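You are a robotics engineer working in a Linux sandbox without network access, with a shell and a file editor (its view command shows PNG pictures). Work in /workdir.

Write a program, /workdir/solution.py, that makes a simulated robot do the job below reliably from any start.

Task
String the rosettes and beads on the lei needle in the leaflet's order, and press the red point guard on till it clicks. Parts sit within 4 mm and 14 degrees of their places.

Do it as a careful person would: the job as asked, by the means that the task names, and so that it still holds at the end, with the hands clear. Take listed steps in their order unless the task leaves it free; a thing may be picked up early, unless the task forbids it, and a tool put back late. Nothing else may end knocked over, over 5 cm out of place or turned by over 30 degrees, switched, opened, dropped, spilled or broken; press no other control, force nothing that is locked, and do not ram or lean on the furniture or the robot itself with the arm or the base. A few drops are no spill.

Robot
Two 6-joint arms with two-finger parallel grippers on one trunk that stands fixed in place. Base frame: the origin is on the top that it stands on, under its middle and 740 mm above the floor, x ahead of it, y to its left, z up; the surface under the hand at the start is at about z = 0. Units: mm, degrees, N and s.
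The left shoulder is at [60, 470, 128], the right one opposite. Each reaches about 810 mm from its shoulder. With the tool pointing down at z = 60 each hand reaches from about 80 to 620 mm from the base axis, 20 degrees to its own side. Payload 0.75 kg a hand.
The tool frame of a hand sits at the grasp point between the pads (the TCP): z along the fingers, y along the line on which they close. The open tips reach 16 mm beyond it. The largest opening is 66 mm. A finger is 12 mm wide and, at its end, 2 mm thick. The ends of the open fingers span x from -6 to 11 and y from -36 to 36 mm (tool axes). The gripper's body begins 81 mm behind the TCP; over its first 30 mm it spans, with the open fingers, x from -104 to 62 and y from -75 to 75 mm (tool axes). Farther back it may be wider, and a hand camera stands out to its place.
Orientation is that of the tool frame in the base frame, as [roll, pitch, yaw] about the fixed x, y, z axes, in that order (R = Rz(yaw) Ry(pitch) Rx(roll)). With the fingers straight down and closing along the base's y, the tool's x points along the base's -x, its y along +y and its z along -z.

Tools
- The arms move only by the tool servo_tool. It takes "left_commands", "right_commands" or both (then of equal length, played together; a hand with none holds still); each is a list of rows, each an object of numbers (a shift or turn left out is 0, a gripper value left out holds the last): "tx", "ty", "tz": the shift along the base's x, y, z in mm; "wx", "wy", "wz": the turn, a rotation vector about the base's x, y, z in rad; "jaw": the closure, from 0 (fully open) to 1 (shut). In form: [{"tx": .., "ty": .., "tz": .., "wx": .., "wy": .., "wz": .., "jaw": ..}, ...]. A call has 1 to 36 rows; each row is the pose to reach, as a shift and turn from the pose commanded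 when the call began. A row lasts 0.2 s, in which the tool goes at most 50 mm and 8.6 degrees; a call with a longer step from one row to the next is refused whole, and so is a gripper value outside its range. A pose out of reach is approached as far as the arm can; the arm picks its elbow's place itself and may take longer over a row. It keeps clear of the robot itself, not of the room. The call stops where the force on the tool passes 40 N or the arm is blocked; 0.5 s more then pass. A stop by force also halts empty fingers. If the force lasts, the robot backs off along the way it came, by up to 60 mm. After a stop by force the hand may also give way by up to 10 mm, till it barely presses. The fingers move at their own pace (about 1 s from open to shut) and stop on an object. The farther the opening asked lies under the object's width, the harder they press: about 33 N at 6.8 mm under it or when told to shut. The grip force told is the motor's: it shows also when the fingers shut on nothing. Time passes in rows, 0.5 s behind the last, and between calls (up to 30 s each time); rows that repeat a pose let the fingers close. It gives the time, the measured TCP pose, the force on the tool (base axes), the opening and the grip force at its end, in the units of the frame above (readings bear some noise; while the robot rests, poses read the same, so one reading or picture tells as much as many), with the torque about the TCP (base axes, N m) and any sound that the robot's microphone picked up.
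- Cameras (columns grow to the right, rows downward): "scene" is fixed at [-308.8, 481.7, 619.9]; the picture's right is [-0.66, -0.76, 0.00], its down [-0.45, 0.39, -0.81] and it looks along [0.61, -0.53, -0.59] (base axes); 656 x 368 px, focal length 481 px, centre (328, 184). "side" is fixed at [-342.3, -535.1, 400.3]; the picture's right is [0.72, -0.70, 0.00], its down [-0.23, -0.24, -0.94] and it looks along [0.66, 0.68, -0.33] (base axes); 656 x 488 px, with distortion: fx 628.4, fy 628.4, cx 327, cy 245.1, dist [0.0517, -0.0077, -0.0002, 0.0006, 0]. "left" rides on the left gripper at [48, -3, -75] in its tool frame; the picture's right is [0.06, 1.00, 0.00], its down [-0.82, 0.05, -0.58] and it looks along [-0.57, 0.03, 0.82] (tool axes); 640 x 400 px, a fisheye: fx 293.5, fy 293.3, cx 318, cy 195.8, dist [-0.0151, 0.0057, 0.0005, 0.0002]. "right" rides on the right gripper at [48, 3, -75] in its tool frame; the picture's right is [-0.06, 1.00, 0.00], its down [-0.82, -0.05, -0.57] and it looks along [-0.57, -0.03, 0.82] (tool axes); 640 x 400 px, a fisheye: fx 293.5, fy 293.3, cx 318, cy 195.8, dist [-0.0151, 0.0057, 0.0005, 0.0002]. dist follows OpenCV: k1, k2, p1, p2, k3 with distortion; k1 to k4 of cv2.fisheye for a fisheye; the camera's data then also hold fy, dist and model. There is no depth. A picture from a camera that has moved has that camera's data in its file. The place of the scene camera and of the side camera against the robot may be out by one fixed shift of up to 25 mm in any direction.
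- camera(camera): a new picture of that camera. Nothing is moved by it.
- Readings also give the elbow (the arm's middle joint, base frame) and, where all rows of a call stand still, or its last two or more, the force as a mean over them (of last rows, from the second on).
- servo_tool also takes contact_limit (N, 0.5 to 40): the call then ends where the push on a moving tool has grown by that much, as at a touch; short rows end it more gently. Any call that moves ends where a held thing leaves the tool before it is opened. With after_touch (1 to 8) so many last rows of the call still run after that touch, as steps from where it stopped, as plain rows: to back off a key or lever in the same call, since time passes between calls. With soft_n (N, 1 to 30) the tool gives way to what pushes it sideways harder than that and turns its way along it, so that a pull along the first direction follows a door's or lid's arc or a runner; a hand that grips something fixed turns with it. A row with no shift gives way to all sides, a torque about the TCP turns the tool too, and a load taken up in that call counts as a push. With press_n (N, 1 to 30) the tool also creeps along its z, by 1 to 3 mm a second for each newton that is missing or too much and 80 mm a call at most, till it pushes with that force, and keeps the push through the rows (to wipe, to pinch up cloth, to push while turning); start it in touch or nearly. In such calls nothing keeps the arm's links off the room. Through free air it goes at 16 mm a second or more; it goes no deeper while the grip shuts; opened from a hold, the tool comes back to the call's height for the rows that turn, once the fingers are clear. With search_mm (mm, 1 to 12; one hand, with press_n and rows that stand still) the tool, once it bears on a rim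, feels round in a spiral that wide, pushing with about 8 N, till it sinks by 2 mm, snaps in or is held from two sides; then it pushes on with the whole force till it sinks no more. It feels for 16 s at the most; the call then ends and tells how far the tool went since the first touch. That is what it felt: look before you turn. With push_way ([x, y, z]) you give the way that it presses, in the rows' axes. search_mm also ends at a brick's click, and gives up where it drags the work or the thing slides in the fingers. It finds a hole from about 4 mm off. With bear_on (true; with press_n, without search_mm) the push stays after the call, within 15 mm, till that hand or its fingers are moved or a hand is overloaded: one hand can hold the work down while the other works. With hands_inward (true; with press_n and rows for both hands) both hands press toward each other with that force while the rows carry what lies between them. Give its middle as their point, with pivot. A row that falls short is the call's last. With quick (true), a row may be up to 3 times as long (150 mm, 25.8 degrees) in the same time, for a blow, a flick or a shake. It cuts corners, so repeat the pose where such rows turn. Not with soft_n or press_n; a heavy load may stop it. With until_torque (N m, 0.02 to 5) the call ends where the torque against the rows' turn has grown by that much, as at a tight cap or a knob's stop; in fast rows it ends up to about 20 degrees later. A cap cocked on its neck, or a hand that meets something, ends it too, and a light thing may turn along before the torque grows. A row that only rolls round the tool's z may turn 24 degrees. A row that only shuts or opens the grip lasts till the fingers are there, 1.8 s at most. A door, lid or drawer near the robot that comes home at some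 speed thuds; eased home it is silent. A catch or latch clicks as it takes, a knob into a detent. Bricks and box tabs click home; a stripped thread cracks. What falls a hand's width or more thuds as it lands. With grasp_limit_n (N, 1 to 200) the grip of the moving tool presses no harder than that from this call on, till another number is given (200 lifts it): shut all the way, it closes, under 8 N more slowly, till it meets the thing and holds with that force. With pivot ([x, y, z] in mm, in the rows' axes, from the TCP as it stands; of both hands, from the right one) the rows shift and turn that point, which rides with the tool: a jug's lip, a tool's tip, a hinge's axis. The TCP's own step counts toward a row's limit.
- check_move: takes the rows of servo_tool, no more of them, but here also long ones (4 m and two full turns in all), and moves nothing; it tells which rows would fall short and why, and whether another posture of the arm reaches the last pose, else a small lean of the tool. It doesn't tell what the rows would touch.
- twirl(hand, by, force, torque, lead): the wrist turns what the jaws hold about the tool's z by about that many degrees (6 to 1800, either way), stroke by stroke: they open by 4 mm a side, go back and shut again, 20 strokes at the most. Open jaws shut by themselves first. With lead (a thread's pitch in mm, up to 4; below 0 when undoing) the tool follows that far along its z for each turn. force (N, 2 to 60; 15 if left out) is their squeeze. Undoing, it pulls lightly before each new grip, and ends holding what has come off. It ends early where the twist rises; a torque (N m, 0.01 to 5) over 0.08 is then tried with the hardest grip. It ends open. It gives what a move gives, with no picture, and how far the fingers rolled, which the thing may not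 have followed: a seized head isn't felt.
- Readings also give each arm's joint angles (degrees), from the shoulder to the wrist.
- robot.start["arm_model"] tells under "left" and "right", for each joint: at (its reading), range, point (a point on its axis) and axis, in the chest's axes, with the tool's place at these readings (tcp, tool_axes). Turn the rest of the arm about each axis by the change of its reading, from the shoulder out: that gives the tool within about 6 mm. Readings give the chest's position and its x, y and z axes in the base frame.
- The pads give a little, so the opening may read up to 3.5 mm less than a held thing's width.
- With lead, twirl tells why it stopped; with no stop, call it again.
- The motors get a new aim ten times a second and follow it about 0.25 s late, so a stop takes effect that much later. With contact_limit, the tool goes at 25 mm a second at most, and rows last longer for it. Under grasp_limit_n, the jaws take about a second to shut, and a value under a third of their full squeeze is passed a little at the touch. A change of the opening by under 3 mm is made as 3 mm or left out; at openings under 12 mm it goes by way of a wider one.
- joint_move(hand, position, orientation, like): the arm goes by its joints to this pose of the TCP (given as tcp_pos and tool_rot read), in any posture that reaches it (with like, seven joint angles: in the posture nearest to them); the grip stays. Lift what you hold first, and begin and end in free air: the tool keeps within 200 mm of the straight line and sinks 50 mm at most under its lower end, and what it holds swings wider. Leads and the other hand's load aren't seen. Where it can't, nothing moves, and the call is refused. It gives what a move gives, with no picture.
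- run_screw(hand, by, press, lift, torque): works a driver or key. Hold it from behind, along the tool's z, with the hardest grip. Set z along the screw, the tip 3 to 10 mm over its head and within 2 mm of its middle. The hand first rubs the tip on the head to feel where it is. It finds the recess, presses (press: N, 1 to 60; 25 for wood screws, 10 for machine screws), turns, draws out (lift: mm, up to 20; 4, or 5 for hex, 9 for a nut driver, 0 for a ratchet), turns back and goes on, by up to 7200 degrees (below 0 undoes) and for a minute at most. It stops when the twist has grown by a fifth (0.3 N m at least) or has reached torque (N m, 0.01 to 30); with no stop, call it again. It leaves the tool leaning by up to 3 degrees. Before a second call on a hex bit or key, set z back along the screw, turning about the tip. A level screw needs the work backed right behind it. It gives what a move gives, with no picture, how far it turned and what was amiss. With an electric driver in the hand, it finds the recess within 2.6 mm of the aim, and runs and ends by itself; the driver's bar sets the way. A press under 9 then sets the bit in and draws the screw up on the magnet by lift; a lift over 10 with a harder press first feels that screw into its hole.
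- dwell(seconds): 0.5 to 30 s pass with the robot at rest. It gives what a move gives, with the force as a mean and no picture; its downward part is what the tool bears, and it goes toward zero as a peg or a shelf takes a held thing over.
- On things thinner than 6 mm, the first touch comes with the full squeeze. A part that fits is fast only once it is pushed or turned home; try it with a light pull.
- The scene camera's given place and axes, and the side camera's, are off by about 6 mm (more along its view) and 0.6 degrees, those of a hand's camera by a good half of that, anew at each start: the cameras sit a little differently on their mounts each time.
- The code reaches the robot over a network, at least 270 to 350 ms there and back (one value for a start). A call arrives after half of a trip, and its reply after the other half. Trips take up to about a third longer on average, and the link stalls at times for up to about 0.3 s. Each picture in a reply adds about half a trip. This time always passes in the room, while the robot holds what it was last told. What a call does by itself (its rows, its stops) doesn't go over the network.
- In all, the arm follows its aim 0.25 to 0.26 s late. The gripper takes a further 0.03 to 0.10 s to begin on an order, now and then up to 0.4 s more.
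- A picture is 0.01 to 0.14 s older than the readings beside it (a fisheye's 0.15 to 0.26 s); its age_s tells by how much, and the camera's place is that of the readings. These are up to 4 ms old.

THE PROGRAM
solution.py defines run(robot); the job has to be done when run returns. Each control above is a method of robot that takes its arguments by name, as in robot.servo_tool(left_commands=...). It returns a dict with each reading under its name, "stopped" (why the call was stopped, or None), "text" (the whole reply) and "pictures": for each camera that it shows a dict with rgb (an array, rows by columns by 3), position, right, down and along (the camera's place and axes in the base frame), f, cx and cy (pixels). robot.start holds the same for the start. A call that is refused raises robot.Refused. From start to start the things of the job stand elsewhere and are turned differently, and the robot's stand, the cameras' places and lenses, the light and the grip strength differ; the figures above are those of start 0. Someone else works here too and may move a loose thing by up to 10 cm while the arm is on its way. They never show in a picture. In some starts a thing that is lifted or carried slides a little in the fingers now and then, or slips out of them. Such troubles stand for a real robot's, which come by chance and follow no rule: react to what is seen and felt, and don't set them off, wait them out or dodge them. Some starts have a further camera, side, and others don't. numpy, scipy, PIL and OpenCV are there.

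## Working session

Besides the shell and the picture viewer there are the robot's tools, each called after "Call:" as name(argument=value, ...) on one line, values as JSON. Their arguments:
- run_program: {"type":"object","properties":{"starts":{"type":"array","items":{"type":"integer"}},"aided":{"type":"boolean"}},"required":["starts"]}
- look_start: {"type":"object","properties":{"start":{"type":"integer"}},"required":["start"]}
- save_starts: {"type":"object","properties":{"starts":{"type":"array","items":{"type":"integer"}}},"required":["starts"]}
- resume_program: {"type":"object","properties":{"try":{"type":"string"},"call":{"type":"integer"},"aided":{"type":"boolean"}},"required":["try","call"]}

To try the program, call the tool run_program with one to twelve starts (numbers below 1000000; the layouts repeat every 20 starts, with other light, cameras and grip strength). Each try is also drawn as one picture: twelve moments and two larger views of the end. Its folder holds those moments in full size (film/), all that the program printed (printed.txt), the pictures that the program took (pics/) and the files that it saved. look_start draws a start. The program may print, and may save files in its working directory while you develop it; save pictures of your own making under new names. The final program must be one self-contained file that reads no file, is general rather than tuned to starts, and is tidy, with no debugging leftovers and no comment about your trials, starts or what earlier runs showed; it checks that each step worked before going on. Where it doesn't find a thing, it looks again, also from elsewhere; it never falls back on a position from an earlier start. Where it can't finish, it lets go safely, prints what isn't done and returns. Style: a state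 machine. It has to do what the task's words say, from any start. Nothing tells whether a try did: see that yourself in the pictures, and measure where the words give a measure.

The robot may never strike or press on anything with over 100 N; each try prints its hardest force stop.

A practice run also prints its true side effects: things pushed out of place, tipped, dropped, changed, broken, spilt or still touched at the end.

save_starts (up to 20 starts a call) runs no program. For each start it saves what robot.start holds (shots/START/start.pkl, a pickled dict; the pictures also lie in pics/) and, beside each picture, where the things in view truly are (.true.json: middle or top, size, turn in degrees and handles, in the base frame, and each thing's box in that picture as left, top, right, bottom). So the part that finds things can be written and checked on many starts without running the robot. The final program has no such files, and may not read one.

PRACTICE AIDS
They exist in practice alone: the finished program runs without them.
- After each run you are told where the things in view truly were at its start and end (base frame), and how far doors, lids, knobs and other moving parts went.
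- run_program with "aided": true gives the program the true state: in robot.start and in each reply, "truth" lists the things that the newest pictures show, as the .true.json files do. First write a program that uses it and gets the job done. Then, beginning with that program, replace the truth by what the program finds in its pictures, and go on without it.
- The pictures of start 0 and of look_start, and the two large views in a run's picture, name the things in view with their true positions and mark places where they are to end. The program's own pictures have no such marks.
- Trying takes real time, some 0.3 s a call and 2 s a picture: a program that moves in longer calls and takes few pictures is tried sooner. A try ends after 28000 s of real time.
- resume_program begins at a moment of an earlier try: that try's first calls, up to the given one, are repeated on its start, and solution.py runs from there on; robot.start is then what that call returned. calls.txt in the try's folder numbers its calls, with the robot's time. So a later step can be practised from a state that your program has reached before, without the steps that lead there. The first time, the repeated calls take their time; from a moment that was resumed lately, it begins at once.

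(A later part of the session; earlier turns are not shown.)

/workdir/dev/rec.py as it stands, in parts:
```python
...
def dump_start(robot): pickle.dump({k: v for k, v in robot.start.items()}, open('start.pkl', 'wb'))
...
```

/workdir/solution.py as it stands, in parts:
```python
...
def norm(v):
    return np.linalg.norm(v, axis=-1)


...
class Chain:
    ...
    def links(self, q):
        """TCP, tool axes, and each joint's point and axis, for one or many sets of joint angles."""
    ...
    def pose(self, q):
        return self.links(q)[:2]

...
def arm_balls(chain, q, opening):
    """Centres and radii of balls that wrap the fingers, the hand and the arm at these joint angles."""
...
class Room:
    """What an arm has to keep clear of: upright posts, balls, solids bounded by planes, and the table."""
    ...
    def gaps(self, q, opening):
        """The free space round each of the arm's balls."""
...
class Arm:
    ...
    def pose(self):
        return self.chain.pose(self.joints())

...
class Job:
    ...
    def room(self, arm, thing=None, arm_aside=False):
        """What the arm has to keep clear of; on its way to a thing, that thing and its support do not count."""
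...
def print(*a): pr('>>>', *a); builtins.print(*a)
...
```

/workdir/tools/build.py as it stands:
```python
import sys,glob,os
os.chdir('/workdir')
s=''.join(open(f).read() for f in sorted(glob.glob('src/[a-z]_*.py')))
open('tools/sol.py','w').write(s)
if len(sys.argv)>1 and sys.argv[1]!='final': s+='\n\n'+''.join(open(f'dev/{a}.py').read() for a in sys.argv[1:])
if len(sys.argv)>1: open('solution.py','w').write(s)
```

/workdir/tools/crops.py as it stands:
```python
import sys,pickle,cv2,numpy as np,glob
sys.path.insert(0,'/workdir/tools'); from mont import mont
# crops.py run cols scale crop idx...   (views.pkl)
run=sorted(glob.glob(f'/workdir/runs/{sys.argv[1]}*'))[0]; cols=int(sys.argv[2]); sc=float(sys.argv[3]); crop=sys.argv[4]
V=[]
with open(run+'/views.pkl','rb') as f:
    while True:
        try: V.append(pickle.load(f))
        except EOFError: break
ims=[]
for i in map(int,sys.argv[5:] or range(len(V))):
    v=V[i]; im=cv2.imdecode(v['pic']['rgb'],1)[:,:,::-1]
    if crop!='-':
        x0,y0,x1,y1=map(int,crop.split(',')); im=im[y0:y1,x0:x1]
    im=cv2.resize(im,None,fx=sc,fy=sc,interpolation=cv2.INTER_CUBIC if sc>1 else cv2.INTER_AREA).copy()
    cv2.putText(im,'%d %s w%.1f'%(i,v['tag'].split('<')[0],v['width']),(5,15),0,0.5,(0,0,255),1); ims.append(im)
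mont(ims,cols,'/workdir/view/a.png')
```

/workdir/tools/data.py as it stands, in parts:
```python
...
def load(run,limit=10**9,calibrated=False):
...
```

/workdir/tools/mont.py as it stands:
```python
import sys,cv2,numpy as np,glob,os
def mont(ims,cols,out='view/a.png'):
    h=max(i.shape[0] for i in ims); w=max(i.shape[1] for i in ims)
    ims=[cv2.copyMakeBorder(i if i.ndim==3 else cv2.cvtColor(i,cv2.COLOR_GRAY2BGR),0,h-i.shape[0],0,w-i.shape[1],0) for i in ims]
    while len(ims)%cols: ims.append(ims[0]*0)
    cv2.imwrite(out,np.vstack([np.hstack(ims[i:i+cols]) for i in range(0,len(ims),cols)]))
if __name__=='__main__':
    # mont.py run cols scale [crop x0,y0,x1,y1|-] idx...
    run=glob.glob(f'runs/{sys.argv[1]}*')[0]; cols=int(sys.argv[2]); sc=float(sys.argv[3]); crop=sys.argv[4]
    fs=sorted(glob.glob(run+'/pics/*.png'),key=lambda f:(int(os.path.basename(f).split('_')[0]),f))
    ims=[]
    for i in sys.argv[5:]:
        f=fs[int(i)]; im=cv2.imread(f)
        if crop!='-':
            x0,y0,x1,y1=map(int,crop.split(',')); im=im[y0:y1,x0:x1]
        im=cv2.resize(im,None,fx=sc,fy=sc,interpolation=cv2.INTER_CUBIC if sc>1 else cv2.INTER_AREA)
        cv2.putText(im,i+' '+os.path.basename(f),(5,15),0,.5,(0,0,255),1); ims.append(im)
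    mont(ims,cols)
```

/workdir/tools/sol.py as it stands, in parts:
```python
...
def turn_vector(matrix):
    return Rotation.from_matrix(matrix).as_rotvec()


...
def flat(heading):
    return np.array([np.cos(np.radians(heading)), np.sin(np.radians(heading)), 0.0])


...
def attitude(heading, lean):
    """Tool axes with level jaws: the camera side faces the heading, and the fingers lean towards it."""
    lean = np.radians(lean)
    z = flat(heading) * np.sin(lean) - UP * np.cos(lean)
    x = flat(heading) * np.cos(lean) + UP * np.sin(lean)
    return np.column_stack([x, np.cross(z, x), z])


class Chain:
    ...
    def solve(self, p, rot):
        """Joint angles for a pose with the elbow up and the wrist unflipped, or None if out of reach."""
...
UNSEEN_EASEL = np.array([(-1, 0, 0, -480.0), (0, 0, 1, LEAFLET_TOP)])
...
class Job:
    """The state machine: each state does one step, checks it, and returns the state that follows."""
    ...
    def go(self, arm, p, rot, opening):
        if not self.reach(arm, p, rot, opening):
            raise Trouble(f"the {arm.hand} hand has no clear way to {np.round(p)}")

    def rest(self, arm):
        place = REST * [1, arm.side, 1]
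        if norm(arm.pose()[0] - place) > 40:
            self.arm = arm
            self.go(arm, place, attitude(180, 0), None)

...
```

Call:
run_program(starts=[0,7,12], aided=true)

```text
start 0: the program ran to its end; ended at 1499 s after 864 calls; force stops 0; side effects: none; picture: runs/021_start0/film.png
truly, at the start (base frame, mm): large black bead middle [265.0, -276.0, 20.0], turned 78.0 degrees; blue rosette middle [180.0, 335.0, 21.0], turned -90.0 degrees; purple bead middle [137.0, -42.0, 16.0], turned 47.0 degrees; pink rosette middle [180.0, 175.0, 21.0], turned -90.0 degrees; green bead middle [181.0, -295.0, 7.0], turned 61.0 degrees; white rosette middle [180.0, 255.0, 21.0], turned -90.0 degrees; large black bead middle [312.0, -226.0, 20.0], turned -68.0 degrees; pink rosette middle [270.0, 255.0, 21.0], turned -90.0 degrees; purple bead middle [386.0, 50.0, 7.0], turned 171.0 degrees; white rosette middle [270.0, 335.0, 21.0], turned -90.0 degrees; green bead middle [313.0, 82.0, 16.0], turned -11.0 degrees; blue rosette middle [270.0, 175.0, 21.0], turned -90.0 degrees; point guard middle [319.0, 134.0, 16.0], turned 54.0 degrees; lei needle board middle [245.0, 50.0, 12.0], turned -90.0 degrees; needle stand middle [210.0, 50.0, 103.0], turned -90.0 degrees; lei leaflet middle [532.0, 117.0, 133.0], turned -90.0 degrees
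truly, at the end (base frame, mm): large black bead middle [210.0, 50.0, 46.0], turned -13.0 degrees; blue rosette middle [210.0, 50.0, 178.0], turned 90.0 degrees; purple bead middle [210.0, 50.0, 72.0], turned 26.0 degrees; pink rosette middle [210.0, 50.0, 134.0], turned -93.0 degrees; green bead middle [210.0, 50.0, 167.0], turned -105.0 degrees; white rosette middle [210.0, 50.0, 104.0], turned -178.0 degrees; large black bead middle [210.0, 50.0, 119.0], turned 119.0 degrees; pink rosette middle [210.0, 50.0, 83.0], turned 4.0 degrees; purple bead middle [210.0, 51.0, 145.0], turned 163.0 degrees; white rosette middle [210.0, 51.0, 156.0], turned 92.0 degrees; green bead middle [210.0, 50.0, 94.0], turned 69.0 degrees; blue rosette middle [210.0, 51.0, 61.0], turned -86.0 degrees; point guard middle [318.0, 135.0, 16.0], turned 140.0 degrees; teal t-shirt middle [465.0, -506.0, 28.0], its own corners (two of the hem, then the upper outer ends) [[402.0, -488.0, 2.0], [431.0, -575.0, 2.0], [461.0, -602.0, 1.0], [421.0, -424.0, 1.0]], the middle of its top edge [565.0, -527.0, 2.0], 20% lying open; folded teal t-shirt middle [90.0, -675.0, 31.0], turned -89.0 degrees; folded teal t-shirt middle [100.0, -671.0, 10.0], turned -91.0 degrees
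The black bead is on the needle.
The blue rosette is on the needle.
The purple bead is on the needle.
The pink rosette is on the needle.
The green bead is on the needle.
The white rosette is on the needle.
The black bead is on the needle.
The pink rosette is on the needle.
The purple bead is on the needle.
The white rosette is on the needle.
The green bead is on the needle.
The blue rosette is on the needle.
Setback: the point guard is no longer where it was.
Setback: the point guard is no longer where it was.
Setback: the point guard is no longer where it was.
Setback: the point guard is no longer where it was.
Setback: the point guard is no longer where it was.
Setback: the point guard is no longer where it was.
Setback: the point guard is no longer where it was.
Setback: the point guard is no longer where it was.
Setback: the point guard is no longer where it was.
Setback: the point guard is no longer where it was.
Setback: the point guard is no longer where it was.
Setback: the point guard is no longer where it was.
Setback: the point guard is no longer where it was.
Not done: stringing point guard; pressing the point guard home.

start 7: the program ran to its end; ended at 950 s after 650 calls; force stops 0; side effects: none; picture: runs/021_start7/film.png
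truly, at the start (base frame, mm): large black bead middle [124.0, -216.0, 11.0], turned 55.0 degrees; blue rosette middle [230.0, 235.0, 21.0], turned -90.0 degrees; purple bead middle [180.0, 111.0, 16.0], turned -137.0 degrees; pink rosette middle [230.0, 75.0, 21.0], turned -90.0 degrees; green bead middle [149.0, -369.0, 9.0], turned -163.0 degrees; white rosette middle [230.0, 155.0, 21.0], turned -90.0 degrees; large black bead middle [110.0, -59.0, 11.0], turned 124.0 degrees; pink rosette middle [320.0, 155.0, 21.0], turned -90.0 degrees; purple bead middle [379.0, -160.0, 16.0], turned 103.0 degrees; white rosette middle [320.0, 235.0, 21.0], turned -90.0 degrees; green bead middle [373.0, 38.0, 16.0], turned 145.0 degrees; blue rosette middle [320.0, 75.0, 21.0], turned -90.0 degrees; point guard middle [334.0, -214.0, 16.0], turned 140.0 degrees; lei leaflet middle [556.0, 25.0, 133.0], turned -95.0 degrees; needle stand middle [260.0, -50.0, 103.0], turned -90.0 degrees; lei needle board middle [295.0, -50.0, 12.0], turned -90.0 degrees
truly, at the end (base frame, mm): large black bead middle [260.0, -50.0, 119.0], turned -23.0 degrees; blue rosette middle [229.0, 235.0, 21.0], turned -90.0 degrees; purple bead middle [260.0, -49.0, 72.0], turned -110.0 degrees; pink rosette middle [260.0, -49.0, 134.0], turned -94.0 degrees; green bead middle [149.0, -369.0, 9.0], turned -163.0 degrees; white rosette middle [260.0, -50.0, 156.0], turned -82.0 degrees; large black bead middle [260.0, -49.0, 46.0], turned 91.0 degrees; pink rosette middle [259.0, -49.0, 83.0], turned -106.0 degrees; purple bead middle [259.0, -49.0, 145.0], turned -158.0 degrees; white rosette middle [259.0, -49.0, 104.0], turned -91.0 degrees; green bead middle [259.0, -49.0, 94.0], turned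 136.0 degrees; blue rosette middle [260.0, -50.0, 61.0], turned -87.0 degrees; point guard middle [334.0, -214.0, 16.0], turned 140.0 degrees; teal t-shirt middle [515.0, -606.0, 28.0], its own corners (two of the hem, then the upper outer ends) [[452.0, -588.0, 2.0], [481.0, -675.0, 2.0], [511.0, -702.0, 1.0], [471.0, -524.0, 1.0]], the middle of its top edge [615.0, -627.0, 2.0], 20% lying open; folded teal t-shirt middle [140.0, -775.0, 31.0], turned -89.0 degrees; folded teal t-shirt middle [150.0, -771.0, 10.0], turned -91.0 degrees
Setback: the black bead has moved.
The black bead is on the needle.
The blue rosette is on the needle.
The purple bead is on the needle.
The pink rosette is on the needle.
The green bead is on the needle.
The white rosette is on the needle.
Setback: the black bead is no longer where it was.
The black bead is on the needle.
The pink rosette is on the needle.
The purple bead is on the needle.
The white rosette is on the needle.
Setback: the right hand has no room to look round [ 157. -366.   21.].
Setback: the right hand has no room to look round [ 157. -366.   21.].
Setback: the right hand has no room to look round [ 157. -366.   21.].
Setback: the right hand has no room to look round [ 157. -366.   21.].
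Setback: the right hand has no room to look round [ 157. -366.   21.].
Setback: the right hand has no room to look round [ 157. -366.   21.].
Setback: the right hand has no room to look round [ 157. -366.   21.].
Setback: the right hand has no room to look round [ 157. -366.   21.].
Setback: the right hand has no room to look round [ 157. -366.   21.].
Setback: the right hand has no room to look round [ 157. -366.   21.].
Setback: the right hand has no room to look round [ 157. -366.   21.].
Setback: the right hand has no room to look round [ 157. -366.   21.].
Setback: the right hand has no room to look round [ 157. -366.   21.].
Not done: stringing green bead, blue rosette, point guard; pressing the point guard home.

start 12: the program ran to its end; ended at 1504 s after 832 calls; force stops 0; side effects: none; picture: runs/021_start12/film.png
truly, at the start (base frame, mm): large black bead middle [176.0, 63.0, 20.0], turned 162.0 degrees; blue rosette middle [230.0, 335.0, 21.0], turned -90.0 degrees; purple bead middle [151.0, -59.0, 7.0], turned -46.0 degrees; pink rosette middle [230.0, 175.0, 21.0], turned -90.0 degrees; green bead middle [145.0, -268.0, 9.0], turned -102.0 degrees; white rosette middle [230.0, 255.0, 21.0], turned -90.0 degrees; large black bead middle [151.0, -7.0, 11.0], turned 65.0 degrees; pink rosette middle [320.0, 255.0, 21.0], turned -90.0 degrees; purple bead middle [396.0, 71.0, 16.0], turned 136.0 degrees; white rosette middle [320.0, 335.0, 21.0], turned -90.0 degrees; green bead middle [376.0, 222.0, 16.0], turned -49.0 degrees; blue rosette middle [320.0, 175.0, 21.0], turned -90.0 degrees; point guard middle [418.0, -168.0, 16.0], turned -6.0 degrees; needle stand middle [260.0, 50.0, 103.0], turned -90.0 degrees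; lei needle board middle [295.0, 50.0, 12.0], turned -90.0 degrees; lei leaflet middle [561.0, 138.0, 133.0], turned -95.0 degrees
truly, at the end (base frame, mm): large black bead middle [259.0, 51.0, 119.0], turned 82.0 degrees; blue rosette middle [229.0, 335.0, 21.0], turned -90.0 degrees; purple bead middle [260.0, 50.0, 145.0], turned -118.0 degrees; pink rosette middle [259.0, 51.0, 134.0], turned -94.0 degrees; green bead middle [145.0, -268.0, 9.0], turned -102.0 degrees; white rosette middle [260.0, 50.0, 156.0], turned 88.0 degrees; large black bead middle [260.0, 50.0, 46.0], turned 1.0 degrees; pink rosette middle [260.0, 50.0, 83.0], turned -95.0 degrees; purple bead middle [260.0, 50.0, 72.0], turned 73.0 degrees; white rosette middle [259.0, 50.0, 104.0], turned -98.0 degrees; green bead middle [259.0, 50.0, 94.0], turned -27.0 degrees; blue rosette middle [260.0, 50.0, 61.0], turned -86.0 degrees; point guard middle [418.0, -169.0, 16.0], turned -94.0 degrees; teal t-shirt middle [515.0, -506.0, 28.0], its own corners (two of the hem, then the upper outer ends) [[452.0, -488.0, 2.0], [481.0, -575.0, 2.0], [511.0, -602.0, 1.0], [471.0, -424.0, 1.0]], the middle of its top edge [615.0, -527.0, 2.0], 20% lying open; folded teal t-shirt middle [140.0, -675.0, 31.0], turned -89.0 degrees; folded teal t-shirt middle [150.0, -671.0, 10.0], turned -91.0 degrees
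Setback: the black bead is no longer where it was.
The black bead is on the needle.
The blue rosette is on the needle.
The purple bead is on the needle.
The pink rosette is on the needle.
The green bead is on the needle.
The white rosette is on the needle.
The black bead is on the needle.
The pink rosette is on the needle.
The purple bead is on the needle.
The white rosette is on the needle.
Setback: the green bead is no longer where it was.
Setback: the green bead is no longer where it was.
Setback: the green bead is no longer where it was.
Setback: the green bead is no longer where it was.
Setback: no hand can get at the green bead.
Setback: the green bead is no longer where it was.
Setback: no hand can get at the green bead.
Setback: the green bead is no longer where it was.
Setback: the green bead is no longer where it was.
Setback: the green bead is no longer where it was.
Setback: no hand can get at the green bead.
Setback: the green bead looks different each time.
Setback: the green bead looks different each time.
Not done: stringing green bead, blue rosette, point guard; pressing the point guard home.
```

```bash
cd /workdir; tail -qn1 runs/021_*/out.txt; for s in 0 7 12; do echo == $s; grep "lower calls" runs/021_start$s/out.txt | awk '{print $3,$5,"entry",$(NF-12>0?0:0)}' >/dev/null; grep "lower calls" runs/021_start$s/out.txt | sed 's/ *lower calls //' | cut -c1-130; done
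```

```text
real time 2517 cpu 66
real time 2143 cpu 76
real time 1574 cpu 46
== 0
80-89 short 0.1 start [-2. -2. 36.] lag 2>5 entry 1.45 after 1.45 end [-0.1  0.4  0.1] Fz 0.1 rot 0.4
96-110 short 0.2 start [-2. -4. 55.] lag -1>-5 entry 1.12 after 1.12 end [-0.  -0.4  0.2] Fz 1.5 rot 2.6
124-134 short 0.0 start [-4.  7. 37.] lag 3>5 entry 0.73 after 0.73 end [ 0.2  0.4 -0.2] Fz 2.2 rot 1.8
143-157 short 0.1 start [ 0.  5. 53.] lag -4>4 entry 0.92 after 0.92 end [0.4 0.2 0.1] Fz 2.6 rot 1.7
172-181 short 0.0 start [-0. -2. 30.] lag -3>5 entry 0.68 after 1.39 end [-1.3 -0.5 -0.9] Fz 1.2 rot 1.5
189-200 short 0.0 start [-1. -5. 52.] lag -4>-6 entry 0.55 after 0.86 end [-0.6 -0.1 -0.3] Fz 0.7 rot 2.3
213-223 short 0.5 start [-5.  5. 36.] lag 2>5 entry 1.14 after 1.14 end [-0.1 -0.1  0.5] Fz 1.3 rot 1.1
233-246 short 0.0 start [ 2.  5. 53.] lag -3>1 entry 0.53 after 0.90 end [-0.2  0.4 -1.9] Fz 0.2 rot 2.1
260-272 short 0.0 start [-3.  8. 34.] lag -0>-1 entry 1.70 after 1.70 end [ 0.1  1.1 -0.4] Fz 1.5 rot 1.7
281-296 short 0.0 start [ 2.  6. 56.] lag -1>4 entry 0.21 after 0.85 end [-0.1  0.5 -0. ] Fz 1.9 rot 1.8
308-318 short 0.0 start [-2.  3. 36.] lag 2>6 entry 0.33 after 0.46 end [-0.2 -0.1 -0. ] Fz 0.4 rot 1.4
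326-343 short 0.0 start [ 0.  8. 53.] lag -3>1 entry 0.88 after 0.65 end [-0.4 -0.1 -0.3] Fz 1.4 rot 2.1
358-368 short 0.0 start [-3. -0. 33.] lag -0>2 entry 2.42 after 2.42 end [-0.  -0.3 -1.1] Fz 0.2 rot 2.1
376-389 short 0.1 start [-1. -2. 51.] lag -5>-7 entry 1.09 after 1.09 end [-0.  -0.4  0.1] Fz 1.8 rot 2.5
403-413 short 0.0 start [-2.  2. 38.] lag 4>6 entry 0.86 after 1.26 end [ 0.5 -0.  -0.4] Fz 1.7 rot 1.5
421-439 short 0.0 start [ 3.  5. 54.] lag -2>4 entry 1.14 after 1.14 end [ 0.5  0.1 -0.9] Fz 1.5 rot 1.8
452-464 short 1.9 start [-2.  8. 32.] lag -2>3 entry 1.29 after 1.30 end [-0.1 -1.3  1.9] Fz 3.0 rot 1.9
472-491 short 0.0 start [ 1.  5. 54.] lag -3>3 entry 1.35 after 1.35 end [-0.5  0.5 -0.2] Fz 1.0 rot 2.2
503-513 short 0.0 start [-0.  4. 35.] lag 1>6 entry 0.46 after 0.65 end [-0.6  0.1 -0. ] Fz 0.5 rot 1.3
522-541 short 0.3 start [ 0.  6. 53.] lag -3>3 entry 1.11 after 1.11 end [ 0.2 -0.3  0.3] Fz 2.5 rot 1.8
556-567 short 0.5 start [-2.  0. 39.] lag 5>7 entry 1.92 after 3.40 end [1.2 3.2 0.5] Fz 0.5 rot 1.5
574-586 short 0.0 start [-3. -4. 53.] lag -3>-6 entry 0.92 after 0.99 end [ 0.5 -0.1 -0.5] Fz 1.5 rot 2.7
599-611 short 0.0 start [ 2.  2. 37.] lag 3>7 entry 1.40 after 1.40 end [ 0.7 -0.3 -0.2] Fz 0.9 rot 1.2
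620-634 short 0.0 start [-1.  7. 53.] lag -4>3 entry 0.72 after 0.72 end [-0.3 -0.3 -0.8] Fz 1.4 rot 1.8
== 7
86-95 short 0.3 start [ 1. -3. 36.] lag 2>5 entry 0.73 after 1.26 end [-1.3 -0.2  0.3] Fz 1.5 rot 1.5
103-121 short 0.0 start [-3. -1. 52.] lag -4>3 entry 1.08 after 1.08 end [-0.1 -0.3 -0.8] Fz 1.7 rot 2.1
135-145 short 0.0 start [-1.  7. 36.] lag 2>4 entry 2.33 after 2.63 end [-2.5  0.7 -0.4] Fz 1.4 rot 1.8
154-168 short 0.0 start [-1. -0. 54.] lag -2>-7 entry 0.89 after 0.89 end [ 0.2  0.  -0.3] Fz 1.8 rot 2.9
180-190 short 0.0 start [-1.  5. 38.] lag 5>8 entry 1.28 after 1.28 end [-0.6 -0.1 -0. ] Fz 2.1 rot 1.5
197-208 short 0.2 start [-1.  3. 56.] lag 0>-8 entry 0.60 after 0.60 end [-0.2 -0.1  0.2] Fz -0.2 rot 2.9
220-229 short 0.2 start [-3.  7. 37.] lag 3>6 entry 1.70 after 1.70 end [-1.1  0.5  0.2] Fz 0.6 rot 1.6
237-248 short 0.0 start [-2.  2. 55.] lag -1>-8 entry 0.92 after 0.94 end [ 0.5  0.6 -1.9] Fz 1.4 rot 2.8
260-272 short 0.0 start [-3.  5. 35.] lag 1>7 entry 1.10 after 1.47 end [ 0.4  1.4 -0.3] Fz 0.8 rot 1.7
280-292 short 0.0 start [-2.  3. 56.] lag -0>-8 entry 0.42 after 0.86 end [ 0.4  0.8 -2. ] Fz 0.8 rot 2.9
304-318 short 0.0 start [-5.  6. 39.] lag 5>10 entry 2.64 after 3.64 end [ 1.6 -0.1 -0.3] Fz 0.8 rot 1.5
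326-340 short 0.4 start [-2.  1. 54.] lag -1>-6 entry 0.99 after 1.12 end [-0.3  1.1  0.4] Fz -1.4 rot 2.7
368-377 short 0.0 start [ 2. -3. 34.] lag -0>4 entry 0.86 after 0.86 end [-0.4 -0.8 -0.6] Fz 1.2 rot 1.4
384-402 short 0.0 start [-2. -3. 54.] lag -2>3 entry 1.10 after 1.10 end [-0.2 -0.4 -0.5] Fz 1.1 rot 2.1
416-426 short 0.0 start [-1.  6. 36.] lag 3>9 entry 2.51 after 2.51 end [-0.5  0.  -0. ] Fz 1.6 rot 1.6
434-454 short 0.0 start [-2.  1. 53.] lag -3>-4 entry 0.92 after 0.92 end [-0.4 -0.4 -0.9] Fz 1.3 rot 2.7
468-479 short 0.0 start [-4. -4. 32.] lag -2>4 entry 1.62 after 1.62 end [-0.5  0.9 -0.1] Fz 0.7 rot 2.1
488-503 short 0.0 start [-0. -2. 54.] lag -2>3 entry 0.38 after 0.69 end [-0.4  0.6 -0.2] Fz 1.2 rot 1.9
517-531 short 0.0 start [-3.  8. 39.] lag 5>9 entry 0.91 after 1.97 end [ 1.1 -0.2 -0.7] Fz 1.4 rot 1.7
538-548 short 13.3 start [-3. -0. 56.] lag 0>-2 entry 1.22 after 1.22 end [ 1.  -0.3 13.3] Fz 3.7 rot 2.2
550-560 short 0.0 start [-1.  3. 40.] lag -1>-3 entry 0.71 after 1.20 end [-1.1 -0.3 -0.2] Fz 0.9 rot 2.4
== 12
86-95 short 0.0 start [ 1. -2. 38.] lag 4>6 entry 0.54 after 0.38 end [-0.1  0.3 -0.1] Fz 1.4 rot 1.6
103-118 short 0.0 start [-3. -1. 55.] lag -1>-3 entry 0.51 after 1.14 end [ 1.1 -0.2  0. ] Fz 3.1 rot 2.7
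131-142 short 0.0 start [-5.  6. 32.] lag -2>3 entry 0.31 after 0.31 end [ 0.2  0.2 -1.6] Fz 1.1 rot 1.2
151-169 short 0.0 start [-7.  2. 49.] lag -6>1 entry 1.01 after 0.72 end [ 0.1  0.7 -0.6] Fz 1.4 rot 1.4
183-192 short 0.0 start [-3.  2. 35.] lag 1>1 entry 0.48 after 1.11 end [-0.1  1.1 -0.5] Fz 0.5 rot 1.8
201-216 short 0.4 start [-4.  4. 53.] lag -4>2 entry 0.90 after 1.26 end [0.  0.  0.4] Fz 1.4 rot 1.5
229-238 short 0.0 start [-4.  5. 35.] lag 1>4 entry 0.76 after 0.76 end [ 0.4  0.  -0.1] Fz 1.4 rot 1.0
247-261 short 0.0 start [-2.  4. 51.] lag -4>2 entry 0.68 after 0.68 end [ 0.1  0.  -0.9] Fz 2.1 rot 1.4
274-288 short 0.3 start [-5.  8. 33.] lag -2>4 entry 0.80 after 1.28 end [-1.1  0.7  0.3] Fz 2.0 rot 1.0
296-311 short 0.4 start [-4.  4. 51.] lag -5>2 entry 1.12 after 1.12 end [-0.5 -0.4  0.4] Fz 0.7 rot 1.5
324-333 short 0.0 start [-8.  4. 36.] lag 2>2 entry 1.06 after 1.54 end [-1.5 -0.  -0.9] Fz 1.9 rot 1.0
340-353 short 0.0 start [-3.  2. 52.] lag -4>3 entry 1.87 after 1.87 end [-0.7 -0.4 -0.3] Fz 0.5 rot 1.4
367-376 short 0.2 start [-2.  2. 33.] lag -1>-1 entry 1.46 after 1.57 end [-0.4  1.5  0.2] Fz 0.6 rot 2.2
385-409 short 0.4 start [-3.  3. 50.] lag -6>1 entry 1.90 after 1.90 end [0.1 0.3 0.4] Fz 1.5 rot 1.6
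422-432 short 0.0 start [-4.  7. 31.] lag -3>-0 entry 1.72 after 1.72 end [-0.7  0.6  0. ] Fz 0.4 rot 1.8
440-453 short 0.3 start [-2.  3. 53.] lag -2>1 entry 0.83 after 1.03 end [-0.7 -0.6  0.3] Fz 3.1 rot 1.6
467-478 short 0.0 start [-1. -4. 35.] lag 1>5 entry 2.05 after 2.15 end [ 0.2 -0.5 -0.8] Fz 1.2 rot 1.0
485-496 short 0.5 start [-6. -1. 57.] lag 1>-7 entry 3.07 after 3.07 end [-0.2 -0.2  0.5] Fz -0.1 rot 2.8
509-518 short 0.1 start [-3.  2. 33.] lag -1>4 entry 1.05 after 1.05 end [-0.1  0.2  0.1] Fz 0.6 rot 1.5
526-539 short 0.0 start [-3.  5. 50.] lag -5>2 entry 0.85 after 1.05 end [-0.8 -0.3 -0.1] Fz 1.8 rot 1.4
```

```bash
cd /workdir && grep -A4 -E "^\('(thread|take)', [0-9]+\) (485|385|340) " runs/021_start12/trace.txt | cut -c1-200 | grep -v "^--"; grep -A4 -E "^\('(thread|take)', [0-9]+\) (304|135|538) " runs/021_start7/trace.txt | grep -v "^--"; grep -A4 -E "^\('(thread|take)', [0-9]+\) (556|358) " runs/021_start0/trace.txt | grep -v "^--"; echo; sed -n '/choose 12/,$p' runs/021_start0/out.txt | cut -c1-180 | head -24
```

```text
('thread', 5) 340 left gate 15.0 
 [[-3.  -0.2 -0.3  1.1  1.6  1.7  1.2  1.6  0.1 -0.1 -0.8 -0.6 -0.7 -0.7]
 [ 2.1 -0.7 -0.4  0.6  0.2  0.5  0.9  0.9  0.6 -0.2 -0.8 -0.9 -0.6 -0.4]
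 [51.6 47.3 38.1 29.2 24.3 18.9 14.6 13.7 11.1  9.6  7.2  4.4  2.2 -0.3]
 [-1.1  0.9  0.7 -0.3  1.6  1.9  1.8  0.7  0.9  1.   2.   1.2  3.4  0.5]]
('thread', 6) 385 left gate 22.0 
 [[-3.1 -0.6 -0.4  0.8  0.6  0.7  0.9  0.7  0.6 -0.9 -1.  -1.  -1.  -1.3  0.5  0.7  1.8  1.5  1.1 -0.2 -0.2 -0.2  0.4  0.6  0.1]
 [ 2.9 -0.8 -0.9  0.4  0.8  0.9  0.8  0.6  0.6 -0.3 -0.5 -0.6 -0.6 -0.1  0.5  0.5 -0.6 -1.  -1.5  0.8  0.8  0.7  0.1  0.5  0.3]
 [49.7 47.9 39.1 29.6 25.  24.5 23.1 23.1 23.  23.1 23.  23.  22.9 22.4 21.4 20.7 21.1 19.2 18.8 13.7 12.   9.4  6.8  3.3  0.4]
 [-0.7  0.4  1.2  1.3  1.   0.8 -0.6  0.4  0.6 -0.2  0.1  0.9  0.  -0.5 -1.7 -0.7  0.9  2.5  5.9  1.8  1.8  1.4  1.9  1.3  1.5]]
('thread', 8) 485 right gate 18.0 
 [[-6.1 -0.2 -0.3  2.4  2.9  3.   2.6  2.1 -0.6 -0.5 -0.  -0.2]
 [-0.9  0.7  1.1 -0.6 -0.4 -0.8 -0.6  0.2 -0.3 -0.3  0.1 -0.2]
 [56.6 52.9 40.1 24.7 21.2 17.  13.4 12.8  8.4  7.   4.9  0.5]
 [-0.7  0.5  1.4  0.7  1.   1.1  1.4  1.8  1.4  0.5  0.5 -0.1]]
('take', 1) 135 left gate 8.0 
 [[-1.3 -0.7 -0.1  1.2  1.6  0.1  0.3 -1.6 -1.9 -2.3 -2.5]
 [ 7.2  4.1  1.1 -0.8 -2.3 -1.  -1.9 -0.2 -0.3 -0.   0.7]
 [35.5 27.2 19.  15.1 13.8 10.2 10.1  7.5  7.   5.1 -0.4]
 [ 0.6  0.3  0.6 -0.1  1.7  0.7  1.8  1.9  1.4  0.9  1.4]]
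('take', 5) 304 left gate 8.0 
 [[-4.9 -2.   1.   2.7  1.3  0.7 -1.2 -1.5 -1.5 -2.6 -1.1  0.6  2.1  3.5  1.6]
 [ 6.2  2.8  0.  -1.4 -1.3 -1.4 -0.7 -0.6 -0.5 -0.1  1.2  0.6  0.1 -1.  -0.1]
 [38.8 30.1 23.8 18.6 13.2 10.4  8.8  8.7  8.6  7.8  5.6  2.   1.8  1.9 -0.3]
 [-0.1  0.3  0.6  1.5  1.6  1.4  1.2  1.3  0.3  0.9  1.   0.2  1.7  1.7  0.8]]
('thread', 9) 538 left gate 15.0 
 [[-2.6 -1.9 -0.6  0.1 -0.3 -0.6  0.2  0.5  1.1  1.2  1. ]
 [-0.5 -2.6 -2.5 -0.9 -0.1 -0.2  0.8  0.5 -0.2 -0.4 -0.3]
 [55.6 48.9 33.5 19.  17.2 14.8 14.2 14.5 13.5 13.3 13.3]
 [-1.5  1.   0.9  1.5  0.7  1.1  0.9  0.   0.4  3.3  3.7]]
('take', 6) 358 right gate 8.0 
 [[-2.9 -0.4 -0.7  0.5  0.3 -0.2 -0.4 -0.6 -0.7 -0.3 -0. ]
 [-0.1  1.3  0.7  0.3 -0.2 -0.9 -1.5 -1.8 -2.3 -1.  -0.3]
 [33.5 30.2 20.9 14.8 11.8  9.6  8.2  6.9  4.   0.9 -1.1]
 [ 0.3  1.3  1.5  1.1  1.4  0.2  1.2  1.4  0.4  0.3  0.2]]
('take', 10) 556 right gate 7.999999999999999 
 [[-2.  -0.3  0.4  0.1 -0.4 -0.7 -0.3 -0.4 -0.4  0.5  0.8  1.2]
 [ 0.3  1.6  1.  -0.4 -0.9 -1.6 -1.4 -1.9 -1.3  0.5  1.9  3.2]
 [39.5 34.4 24.9 16.5 12.1  9.3  8.3  7.7  6.5  4.1  1.2  0.5]
 [-0.2  1.2  0.6  0.9  1.4  1.1  1.4  0.6  0.7  0.4  1.1  0.5]]

[641] choose 12 
[641] inspect 12 point guard left h-120 l30 u30.0 [317. 137.  18.]
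    inspect v[118, 119] point guard: d[0.5 2.1 1.6] tilt 88 fit 0.15 n[60, 60] m[0, 0] s0.98 | err [-0.8  4.   3.4] true [318. 135.  16.] tilt 90
[646] choose 12 
[646] inspect 12 point guard left h50 l-30 u58.0 [317. 139.  19.]
    inspect v[120, 121] point guard: NONE None
>>> Setback: the point guard is no longer where it was.
[651] recover 12 
[653] choose 12 
[653] search 12 
[659] choose 12 
[659] inspect 12 point guard left h-90 l30 u30.0 [316. 138.  16.]
    inspect v[125, 126] point guard: d[0.3 0.4 1.7] tilt 88 fit 0.19 n[60, 60] m[0, 0] s0.99 | err [-1.6  3.7  1.8] true [318. 135.  16.] tilt 90
[663] choose 12 
[663] inspect 12 point guard left h51 l-30 u58.0 [316. 139.  18.]
    inspect v[127, 128] point guard: NONE None
>>> Setback: the point guard is no longer where it was.
[668] recover 12 
[670] choose 12 
[670] search 12 
[676] choose 12 
[676] inspect 12 point guard left h-30 l30 u30.0 [316. 138.  15.]
    inspect v[132, 133] point guard: d[0.4 0.7 3.6] tilt 90 fit 0.18 n[60, 60] m[0, 0] s0.98 | err [-2.   3.9  2.7] true [318. 135.  16.] tilt 90
[681] choose 12 
```

```bash
cd /workdir && sed -n '/choose 10/,$p' runs/021_start7/out.txt | cut -c1-200 | head -16;  sed -n '/choose 10/,$p' runs/021_start12/out.txt | cut -c1-200 | grep -v "recover\|choose" | head -50
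```

```text
[566] choose 10 
[566] inspect 10 green bead right h-165 l30 u30.0 [ 151. -367.    9.]
    inspect v[115, 116] green bead: d[2.3 0.9 0.5] tilt 51 fit 0.13 n[60, 60] m[1, 1] s0.98 | err [4.2 2.9 0.2] true [ 149. -369.    9.] tilt 132
[571] choose 10 
[571] inspect 10 green bead right h5 l-21 u30.0 [ 153. -366.    9.]
    OOR ["right hand out of reach, approached as far as the arm can: row 32 (row 32: the arm would meet the robot's body; short by 15.0 mm and 0.0 degrees)"] [  47.  -26.  143.   14.   81. -142.]
    OOR ["right hand out of reach, approached as far as the arm can: row 1 (row 1: the arm would meet the robot's body; short by 23.0 mm and 1.0 degrees)"] [  47.  -25.  143.   14.   81. -142.]
    OOR ["right hand out of reach, approached as far as the arm can: row 1 (row 1: the arm would meet the robot's body; short by 27.0 mm and 1.0 degrees)"] [  47.  -25.  143.   14.   81. -142.]
    OOR ["right hand out of reach, approached as far as the arm can: row 1 (row 1: the arm would meet the robot's body; short by 29.0 mm and 1.0 degrees)"] [  47.  -25.  143.   14.   81. -142.]
    OOR ["right hand out of reach, approached as far as the arm can: row 1 (row 1: the arm would meet the robot's body; short by 26.0 mm and 1.0 degrees)"] [  47.  -25.  143.   14.   81. -142.]
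>>> Setback: the right hand has no room to look round [ 157. -366.   21.].
[576] recover 10 
[577] choose 10 
[577] inspect 10 green bead right h5 l-21 u30.0 [ 153. -366.    9.]
    OOR ["right hand out of reach, approached as far as the arm can: row 2 (row 2: the arm would meet the robot's body; short by 19.0 mm and 1.0 degrees)"] [  46.  -26.  143.   14.   82. -143.]
    OOR ["right hand out of reach, approached as far as the arm can: row 1 (row 1: the arm would meet the robot's body; short by 23.0 mm and 1.0 degrees)"] [  46.  -26.  143.   14.   82. -143.]
[546] inspect 10 green bead right h-180 l30 u30.0 [ 145. -264.   12.]
    inspect v[106, 107] green bead: d[ 1.9 -0.9 -1.5] tilt 92 fit 0.28 n[60, 60] m[1, 0] s0.96 | err [1.6 2.9 1.6] true [ 145. -268.    9.] tilt 98
[551] inspect 10 green bead right h-2 l-30 u58.0 [ 147. -265.   11.]
    inspect v[108, 109] green bead: NONE None
>>> Setback: the green bead is no longer where it was.
[557] search 10 
[565] inspect 10 green bead right h-150 l30 u30.0 [ 145. -263.   12.]
    inspect v[114, 115] green bead: d[ 1.1 -1.5 -3.2] tilt 85 fit 0.37 n[60, 60] m[1, 0] s0.97 | err [1.3 3.3 0. ] true [ 145. -268.    9.] tilt 98
[569] inspect 10 green bead right h-0 l-27 u58.0 [ 146. -265.    9.]
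    inspect v[116, 117] green bead: d[-2.8 -0.4  1. ] tilt 25 fit 0.53 n[21, 27] m[0, 1] s0.99 | err [-1.5  2.8  1. ] true [ 145. -268.    9.] tilt 98
[573] inspect 10 green bead right h150 l30 u30.0 [ 143. -265.   10.]
    inspect v[118, 119] green bead: d[ 2.4 -0.4 -0.6] tilt 86 fit 0.41 n[60, 60] m[0, 1] s0.97 | err [0.9 2.5 0.5] true [ 145. -268.    9.] tilt 98
[578] inspect 10 green bead right h179 l-36 u58.0 [ 146. -266.    9.]
    inspect v[120, 121] green bead: NONE None
>>> Setback: the green bead is no longer where it was.
[583] search 10 
[593] inspect 10 green bead right h-30 l30 u30.0 [ 145. -264.   12.]
    inspect v[127, 128] green bead: d[-0.  -0.5 -2.1] tilt 103 fit 0.28 n[60, 60] m[0, 0] s0.96 | err [0.1 3.1 0.4] true [ 145. -268.    9.] tilt 98
[598] inspect 10 green bead right h-0 l-19 u58.0 [ 145. -265.    9.]
    inspect v[129, 130] green bead: d[-1.6 -0.3  1.6] tilt 15 fit 0.15 n[29, 37] m[1, 0] s0.97 | err [-1.5  2.8  2.1] true [ 145. -268.    9.] tilt 98
[602] inspect 10 green bead right h-120 l30 u30.0 [ 143. -265.   11.]
    inspect v[131, 132] green bead: d[ 2.7  0.8 -1.3] tilt 82 fit 0.13 n[60, 60] m[0, 0] s0.96 | err [1.2 3.6 0.8] true [ 145. -268.    9.] tilt 98
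[606] inspect 10 green bead right h-178 l-36 u58.0 [ 146. -264.   10.]
    inspect v[133, 134] green bead: NONE None
>>> Setback: the green bead is no longer where it was.
[611] search 10 
[625] inspect 10 green bead right h-60 l30 u30.0 [ 145. -265.   11.]
    inspect v[142, 143] green bead: d[ 0.4  0.3 -1. ] tilt 81 fit 0.55 n[60, 60] m[0, 0] s0.96 | err [0.2 3.8 0.8] true [ 145. -268.    9.] tilt 98
[629] inspect 10 green bead right h1 l-23 u58.0 [ 145. -264.   10.]
    inspect v[144, 145] green bead: d[-1.7 -1.1  0.9] tilt 29 fit 0.28 n[22, 27] m[0, 1] s0.98 | err [-1.5  2.7  1.7] true [ 145. -268.    9.] tilt 98
[633] inspect 10 green bead right h-116 l29 u58.0 [ 144. -265.   11.]
    inspect v[146, 147] green bead: d[ 2.7  0.9 -1.4] tilt 82 fit 0.23 n[60, 60] m[0, 0] s0.96 | err [1.2 3.6 0.2] true [ 145. -268.    9.] tilt 98
[637] inspect 10 green bead right h179 l-36 u58.0 [ 146. -264.    9.]
    inspect v[148, 149] green bead: NONE None
>>> Setback: the green bead is no longer where it was.
[642] search 10 
[652] inspect 10 green bead right h-150 l30 u30.0 [ 145. -265.   10.]
    inspect v[155, 156] green bead: d[ 1.  -0.5 -1.6] tilt 33 fit 0.34 n[60, 60] m[0, 0] s0.97 | err [ 1.2  3.  -0.2] true [ 145. -268.    9.] tilt 98
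>>> Setback: no hand can get at the green bead.
[657] search 10 
[667] inspect 10 green bead right h-90 l30 u30.0 [ 145. -264.   12.]
    inspect v[162, 163] green bead: d[ 0.7 -0.  -2.3] tilt 82 fit 0.33 n[60, 60] m[0, 0] s0.96 | err [0.7 3.8 0.8] true [ 145. -268.    9.] tilt 98
[671] inspect 10 green bead right h-0 l-24 u58.0 [ 146. -264.   10.]
    inspect v[164, 165] green bead: d[-2.3 -0.9  0.3] tilt 27 fit 0.39 n[21, 27] m[0, 1] s0.99 | err [-1.6  2.9  1.1] true [ 145. -268.    9.] tilt 98
[675] inspect 10 green bead right h-110 l31 u58.0 [ 143. -265.   10.]
    inspect v[166, 167] green bead: d[ 2.5  0.6 -1.2] tilt 91 fit 0.57 n[60, 60] m[1, 0] s0.97 | err [ 0.9  3.6 -0.1] true [ 145. -268.    9.] tilt 98
[679] inspect 10 green bead right h179 l-33 u58.0 [ 146. -264.    9.]
    inspect v[168, 169] green bead: NONE None
>>> Setback: the green bead is no longer where it was.
[684] search 10 
```

```bash
cd /workdir && python3 tools/crops.py 021_start0 2 0.8 - 118 119 120 121 && cp view/a.png view/b.png && python3 tools/crops.py 021_start12 2 0.8 - 106 107 116 117 && python3 -c "
import cv2,numpy as np
cv2.imwrite('view/a.png',np.vstack([cv2.imread('view/b.png'),cv2.imread('view/a.png')]))"
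```

```text
(no output)
```

View /workdir/view/a.png

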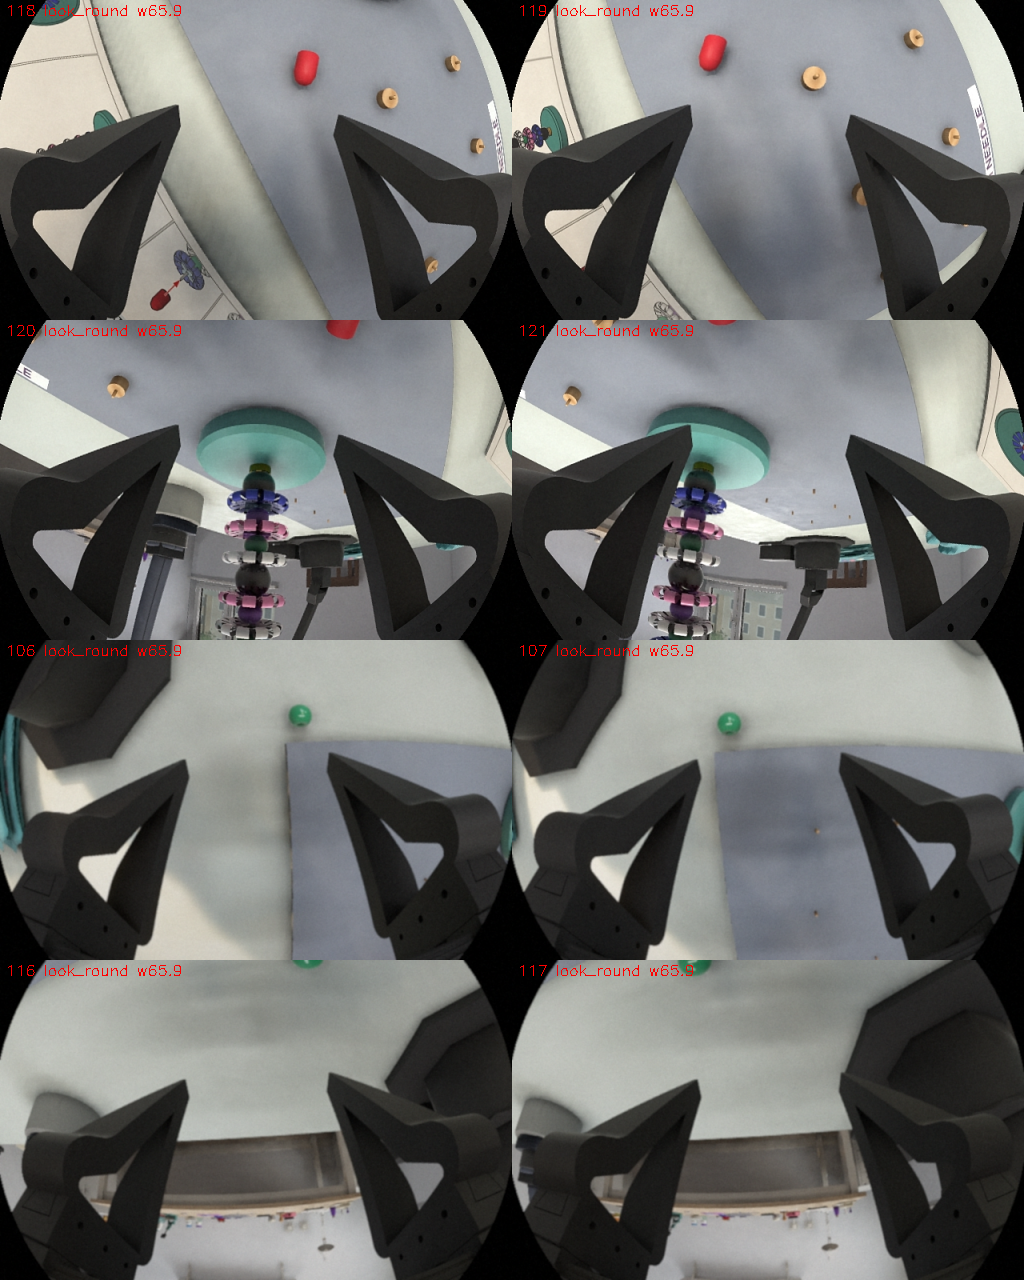

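```bash
cd /workdir && grep -h OOR runs/021_*/out.txt | sed 's/.*short by//' | awk '{$1="";$2="";$3="";$4="";$5=""; print}' | sort | uniq -c | sort -rn | head; python3 - <<'E'
import sys; sys.path.insert(0,'tools')
from data import *
robot,arms,views=load('021_start7',limit=1)
a=arms['right']; room=Room(a,None,[],[])
q=np.radians([47,-26,143,14,81,-142]); print(a.chain.pose(q)[0], a.chain.links(q)[2])
print(room.gaps(q,66).round(0))
c,r=arm_balls(a.chain,q,66); print(np.c_[c,r,norm(c[:,:2]-a.chain.shoulder[:2])].round(0))
E
grep -n "check_move" -r tools/*.py runs/*/solution.py | head -5
```

```text
      8      [ 47. -26. 143. 14. 81. -142.]
      7      [ 47. -26. 143. 14. 81. -143.]
      6      [ 47. -25. 143. 14. 81. -143.]
      6      [ 47. -25. 143. 14. 81. -142.]
      5      [ 47. -26. 143. 15. 81. -142.]
      5      [ 46. -26. 143. 14. 82. -143.]
      5      [ 46. -26. 143. 14. 81. -143.]
      4      [ 48. -25. 143. 14. 80. -142.]
      4      [ 46. -25. 143. 14. 81. -144.]
      3      [ 48. -25. 143. 14. 81. -142.]
[ 113.83 -342.14  102.91] [[  59.99 -469.88   80.1 ]
 [  59.99 -469.88  128.1 ]
 [   6.84 -527.01  423.9 ]
 [ 128.3  -396.6   333.09]
 [ 189.03 -331.44  287.65]
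 [ 149.6  -337.    190.79]]
[ 80.  87.  93.  95.  97.  30.  30.  28.  24.  21. 111.  83.  58.  39.  59.  73. 100.  85. 111. 135. 120. 128. 153. 174. 193. 207. 219.]
[[ 106. -309.   91.    6.  168.]
 [ 110. -307.  101.    9.  170.]
 [ 116. -304.  115.   12.  175.]
 [ 123. -298.  133.   18.  183.]
 [ 132. -292.  157.   25.  192.]
 [ 112. -377.   93.    6.  107.]
 [ 116. -377.  103.    9.  109.]
 [ 122. -379.  117.   12.  110.]
 [ 130. -382.  135.   18.  112.]
 [ 140. -386.  159.   25.  116.]
 [ 147. -285.  194.   28.  204.]
 [ 150. -319.  195.   28.  176.]
 [ 153. -355.  196.   28.  148.]
 [ 156. -389.  197.   28.  126.]
 [  81. -342.  230.   33.  130.]
 [ 118. -339.  225.   25.  143.]
 [ 191. -334.  160.   18.  188.]
 [ 165. -335.  228.   36.  171.]
 [ 178. -333.  260.   38.  181.]
 [ 191. -331.  292.   44.  191.]
 [ 162. -361.  308.   48.  149.]
 [ 136. -388.  327.   44.  111.]
 [ 110. -416.  347.   34.   73.]
 [  84. -444.  366.   32.   36.]
 [  58. -472.  385.   32.    2.]
 [  33. -499.  405.   38.   40.]
 [   7. -527.  424.   45.   78.]
 [  37. -495.  256.   40.   34.]
 [  29. -503.  298.   40.   45.]
 [  22. -511.  340.   40.   56.]
 [  14. -519.  382.   40.   67.]
 [   7. -527.  424.   40.   78.]]
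```

```bash
cd /workdir && cat > dev/exp3.py <<'E'
def run(robot):
    dump_start(robot); job = Job(robot); rng = np.random.default_rng(0); log = []
    job.easel = UNSEEN_EASEL
    for arm in job.arms: job.rest(arm)
    arm = job.arms[1]; room = Room(arm, None, [], [])
    job.go(arm, np.array([300, -300, 200.]), attitude(180, 0), None)
    while len(log) < 700:
        near = len(log) < 450
        p = np.r_[arm.chain.shoulder[:2] + rng.uniform(100, 260) * flat(rng.uniform(-10, 95))[:2], rng.uniform(15, 110)] if near else np.r_[rng.uniform(60, 220), rng.uniform(-160, 120), rng.uniform(15, 260)]
        rot = attitude(rng.uniform(-180, 180), rng.choice([30, 30, 30, -30, -15, 0, 15]))
        q = arm.chain.solve(p, rot)
        if q is None or room.gaps(q, 50).min() < -10: continue
        qs = np.linspace(arm.q, q, 12)[1:]; rows = []
        for pp, rr in zip(*arm.chain.pose(qs)):
            rows.append(dict(zip(("tx", "ty", "tz", "wx", "wy", "wz"), map(float, np.r_[pp - arm.aim[0], turn_vector(rr @ arm.aim[1].T)]))))
        try: r = robot.check_move(right_commands=rows)['text']
        except robot.Refused as e: r = 'REFUSED ' + str(e)
        log.append((qs, r))
    pickle.dump(log, open('log.pkl', 'wb'))
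E
python3 tools/build.py rec exp3
```

```text
(no output)
```

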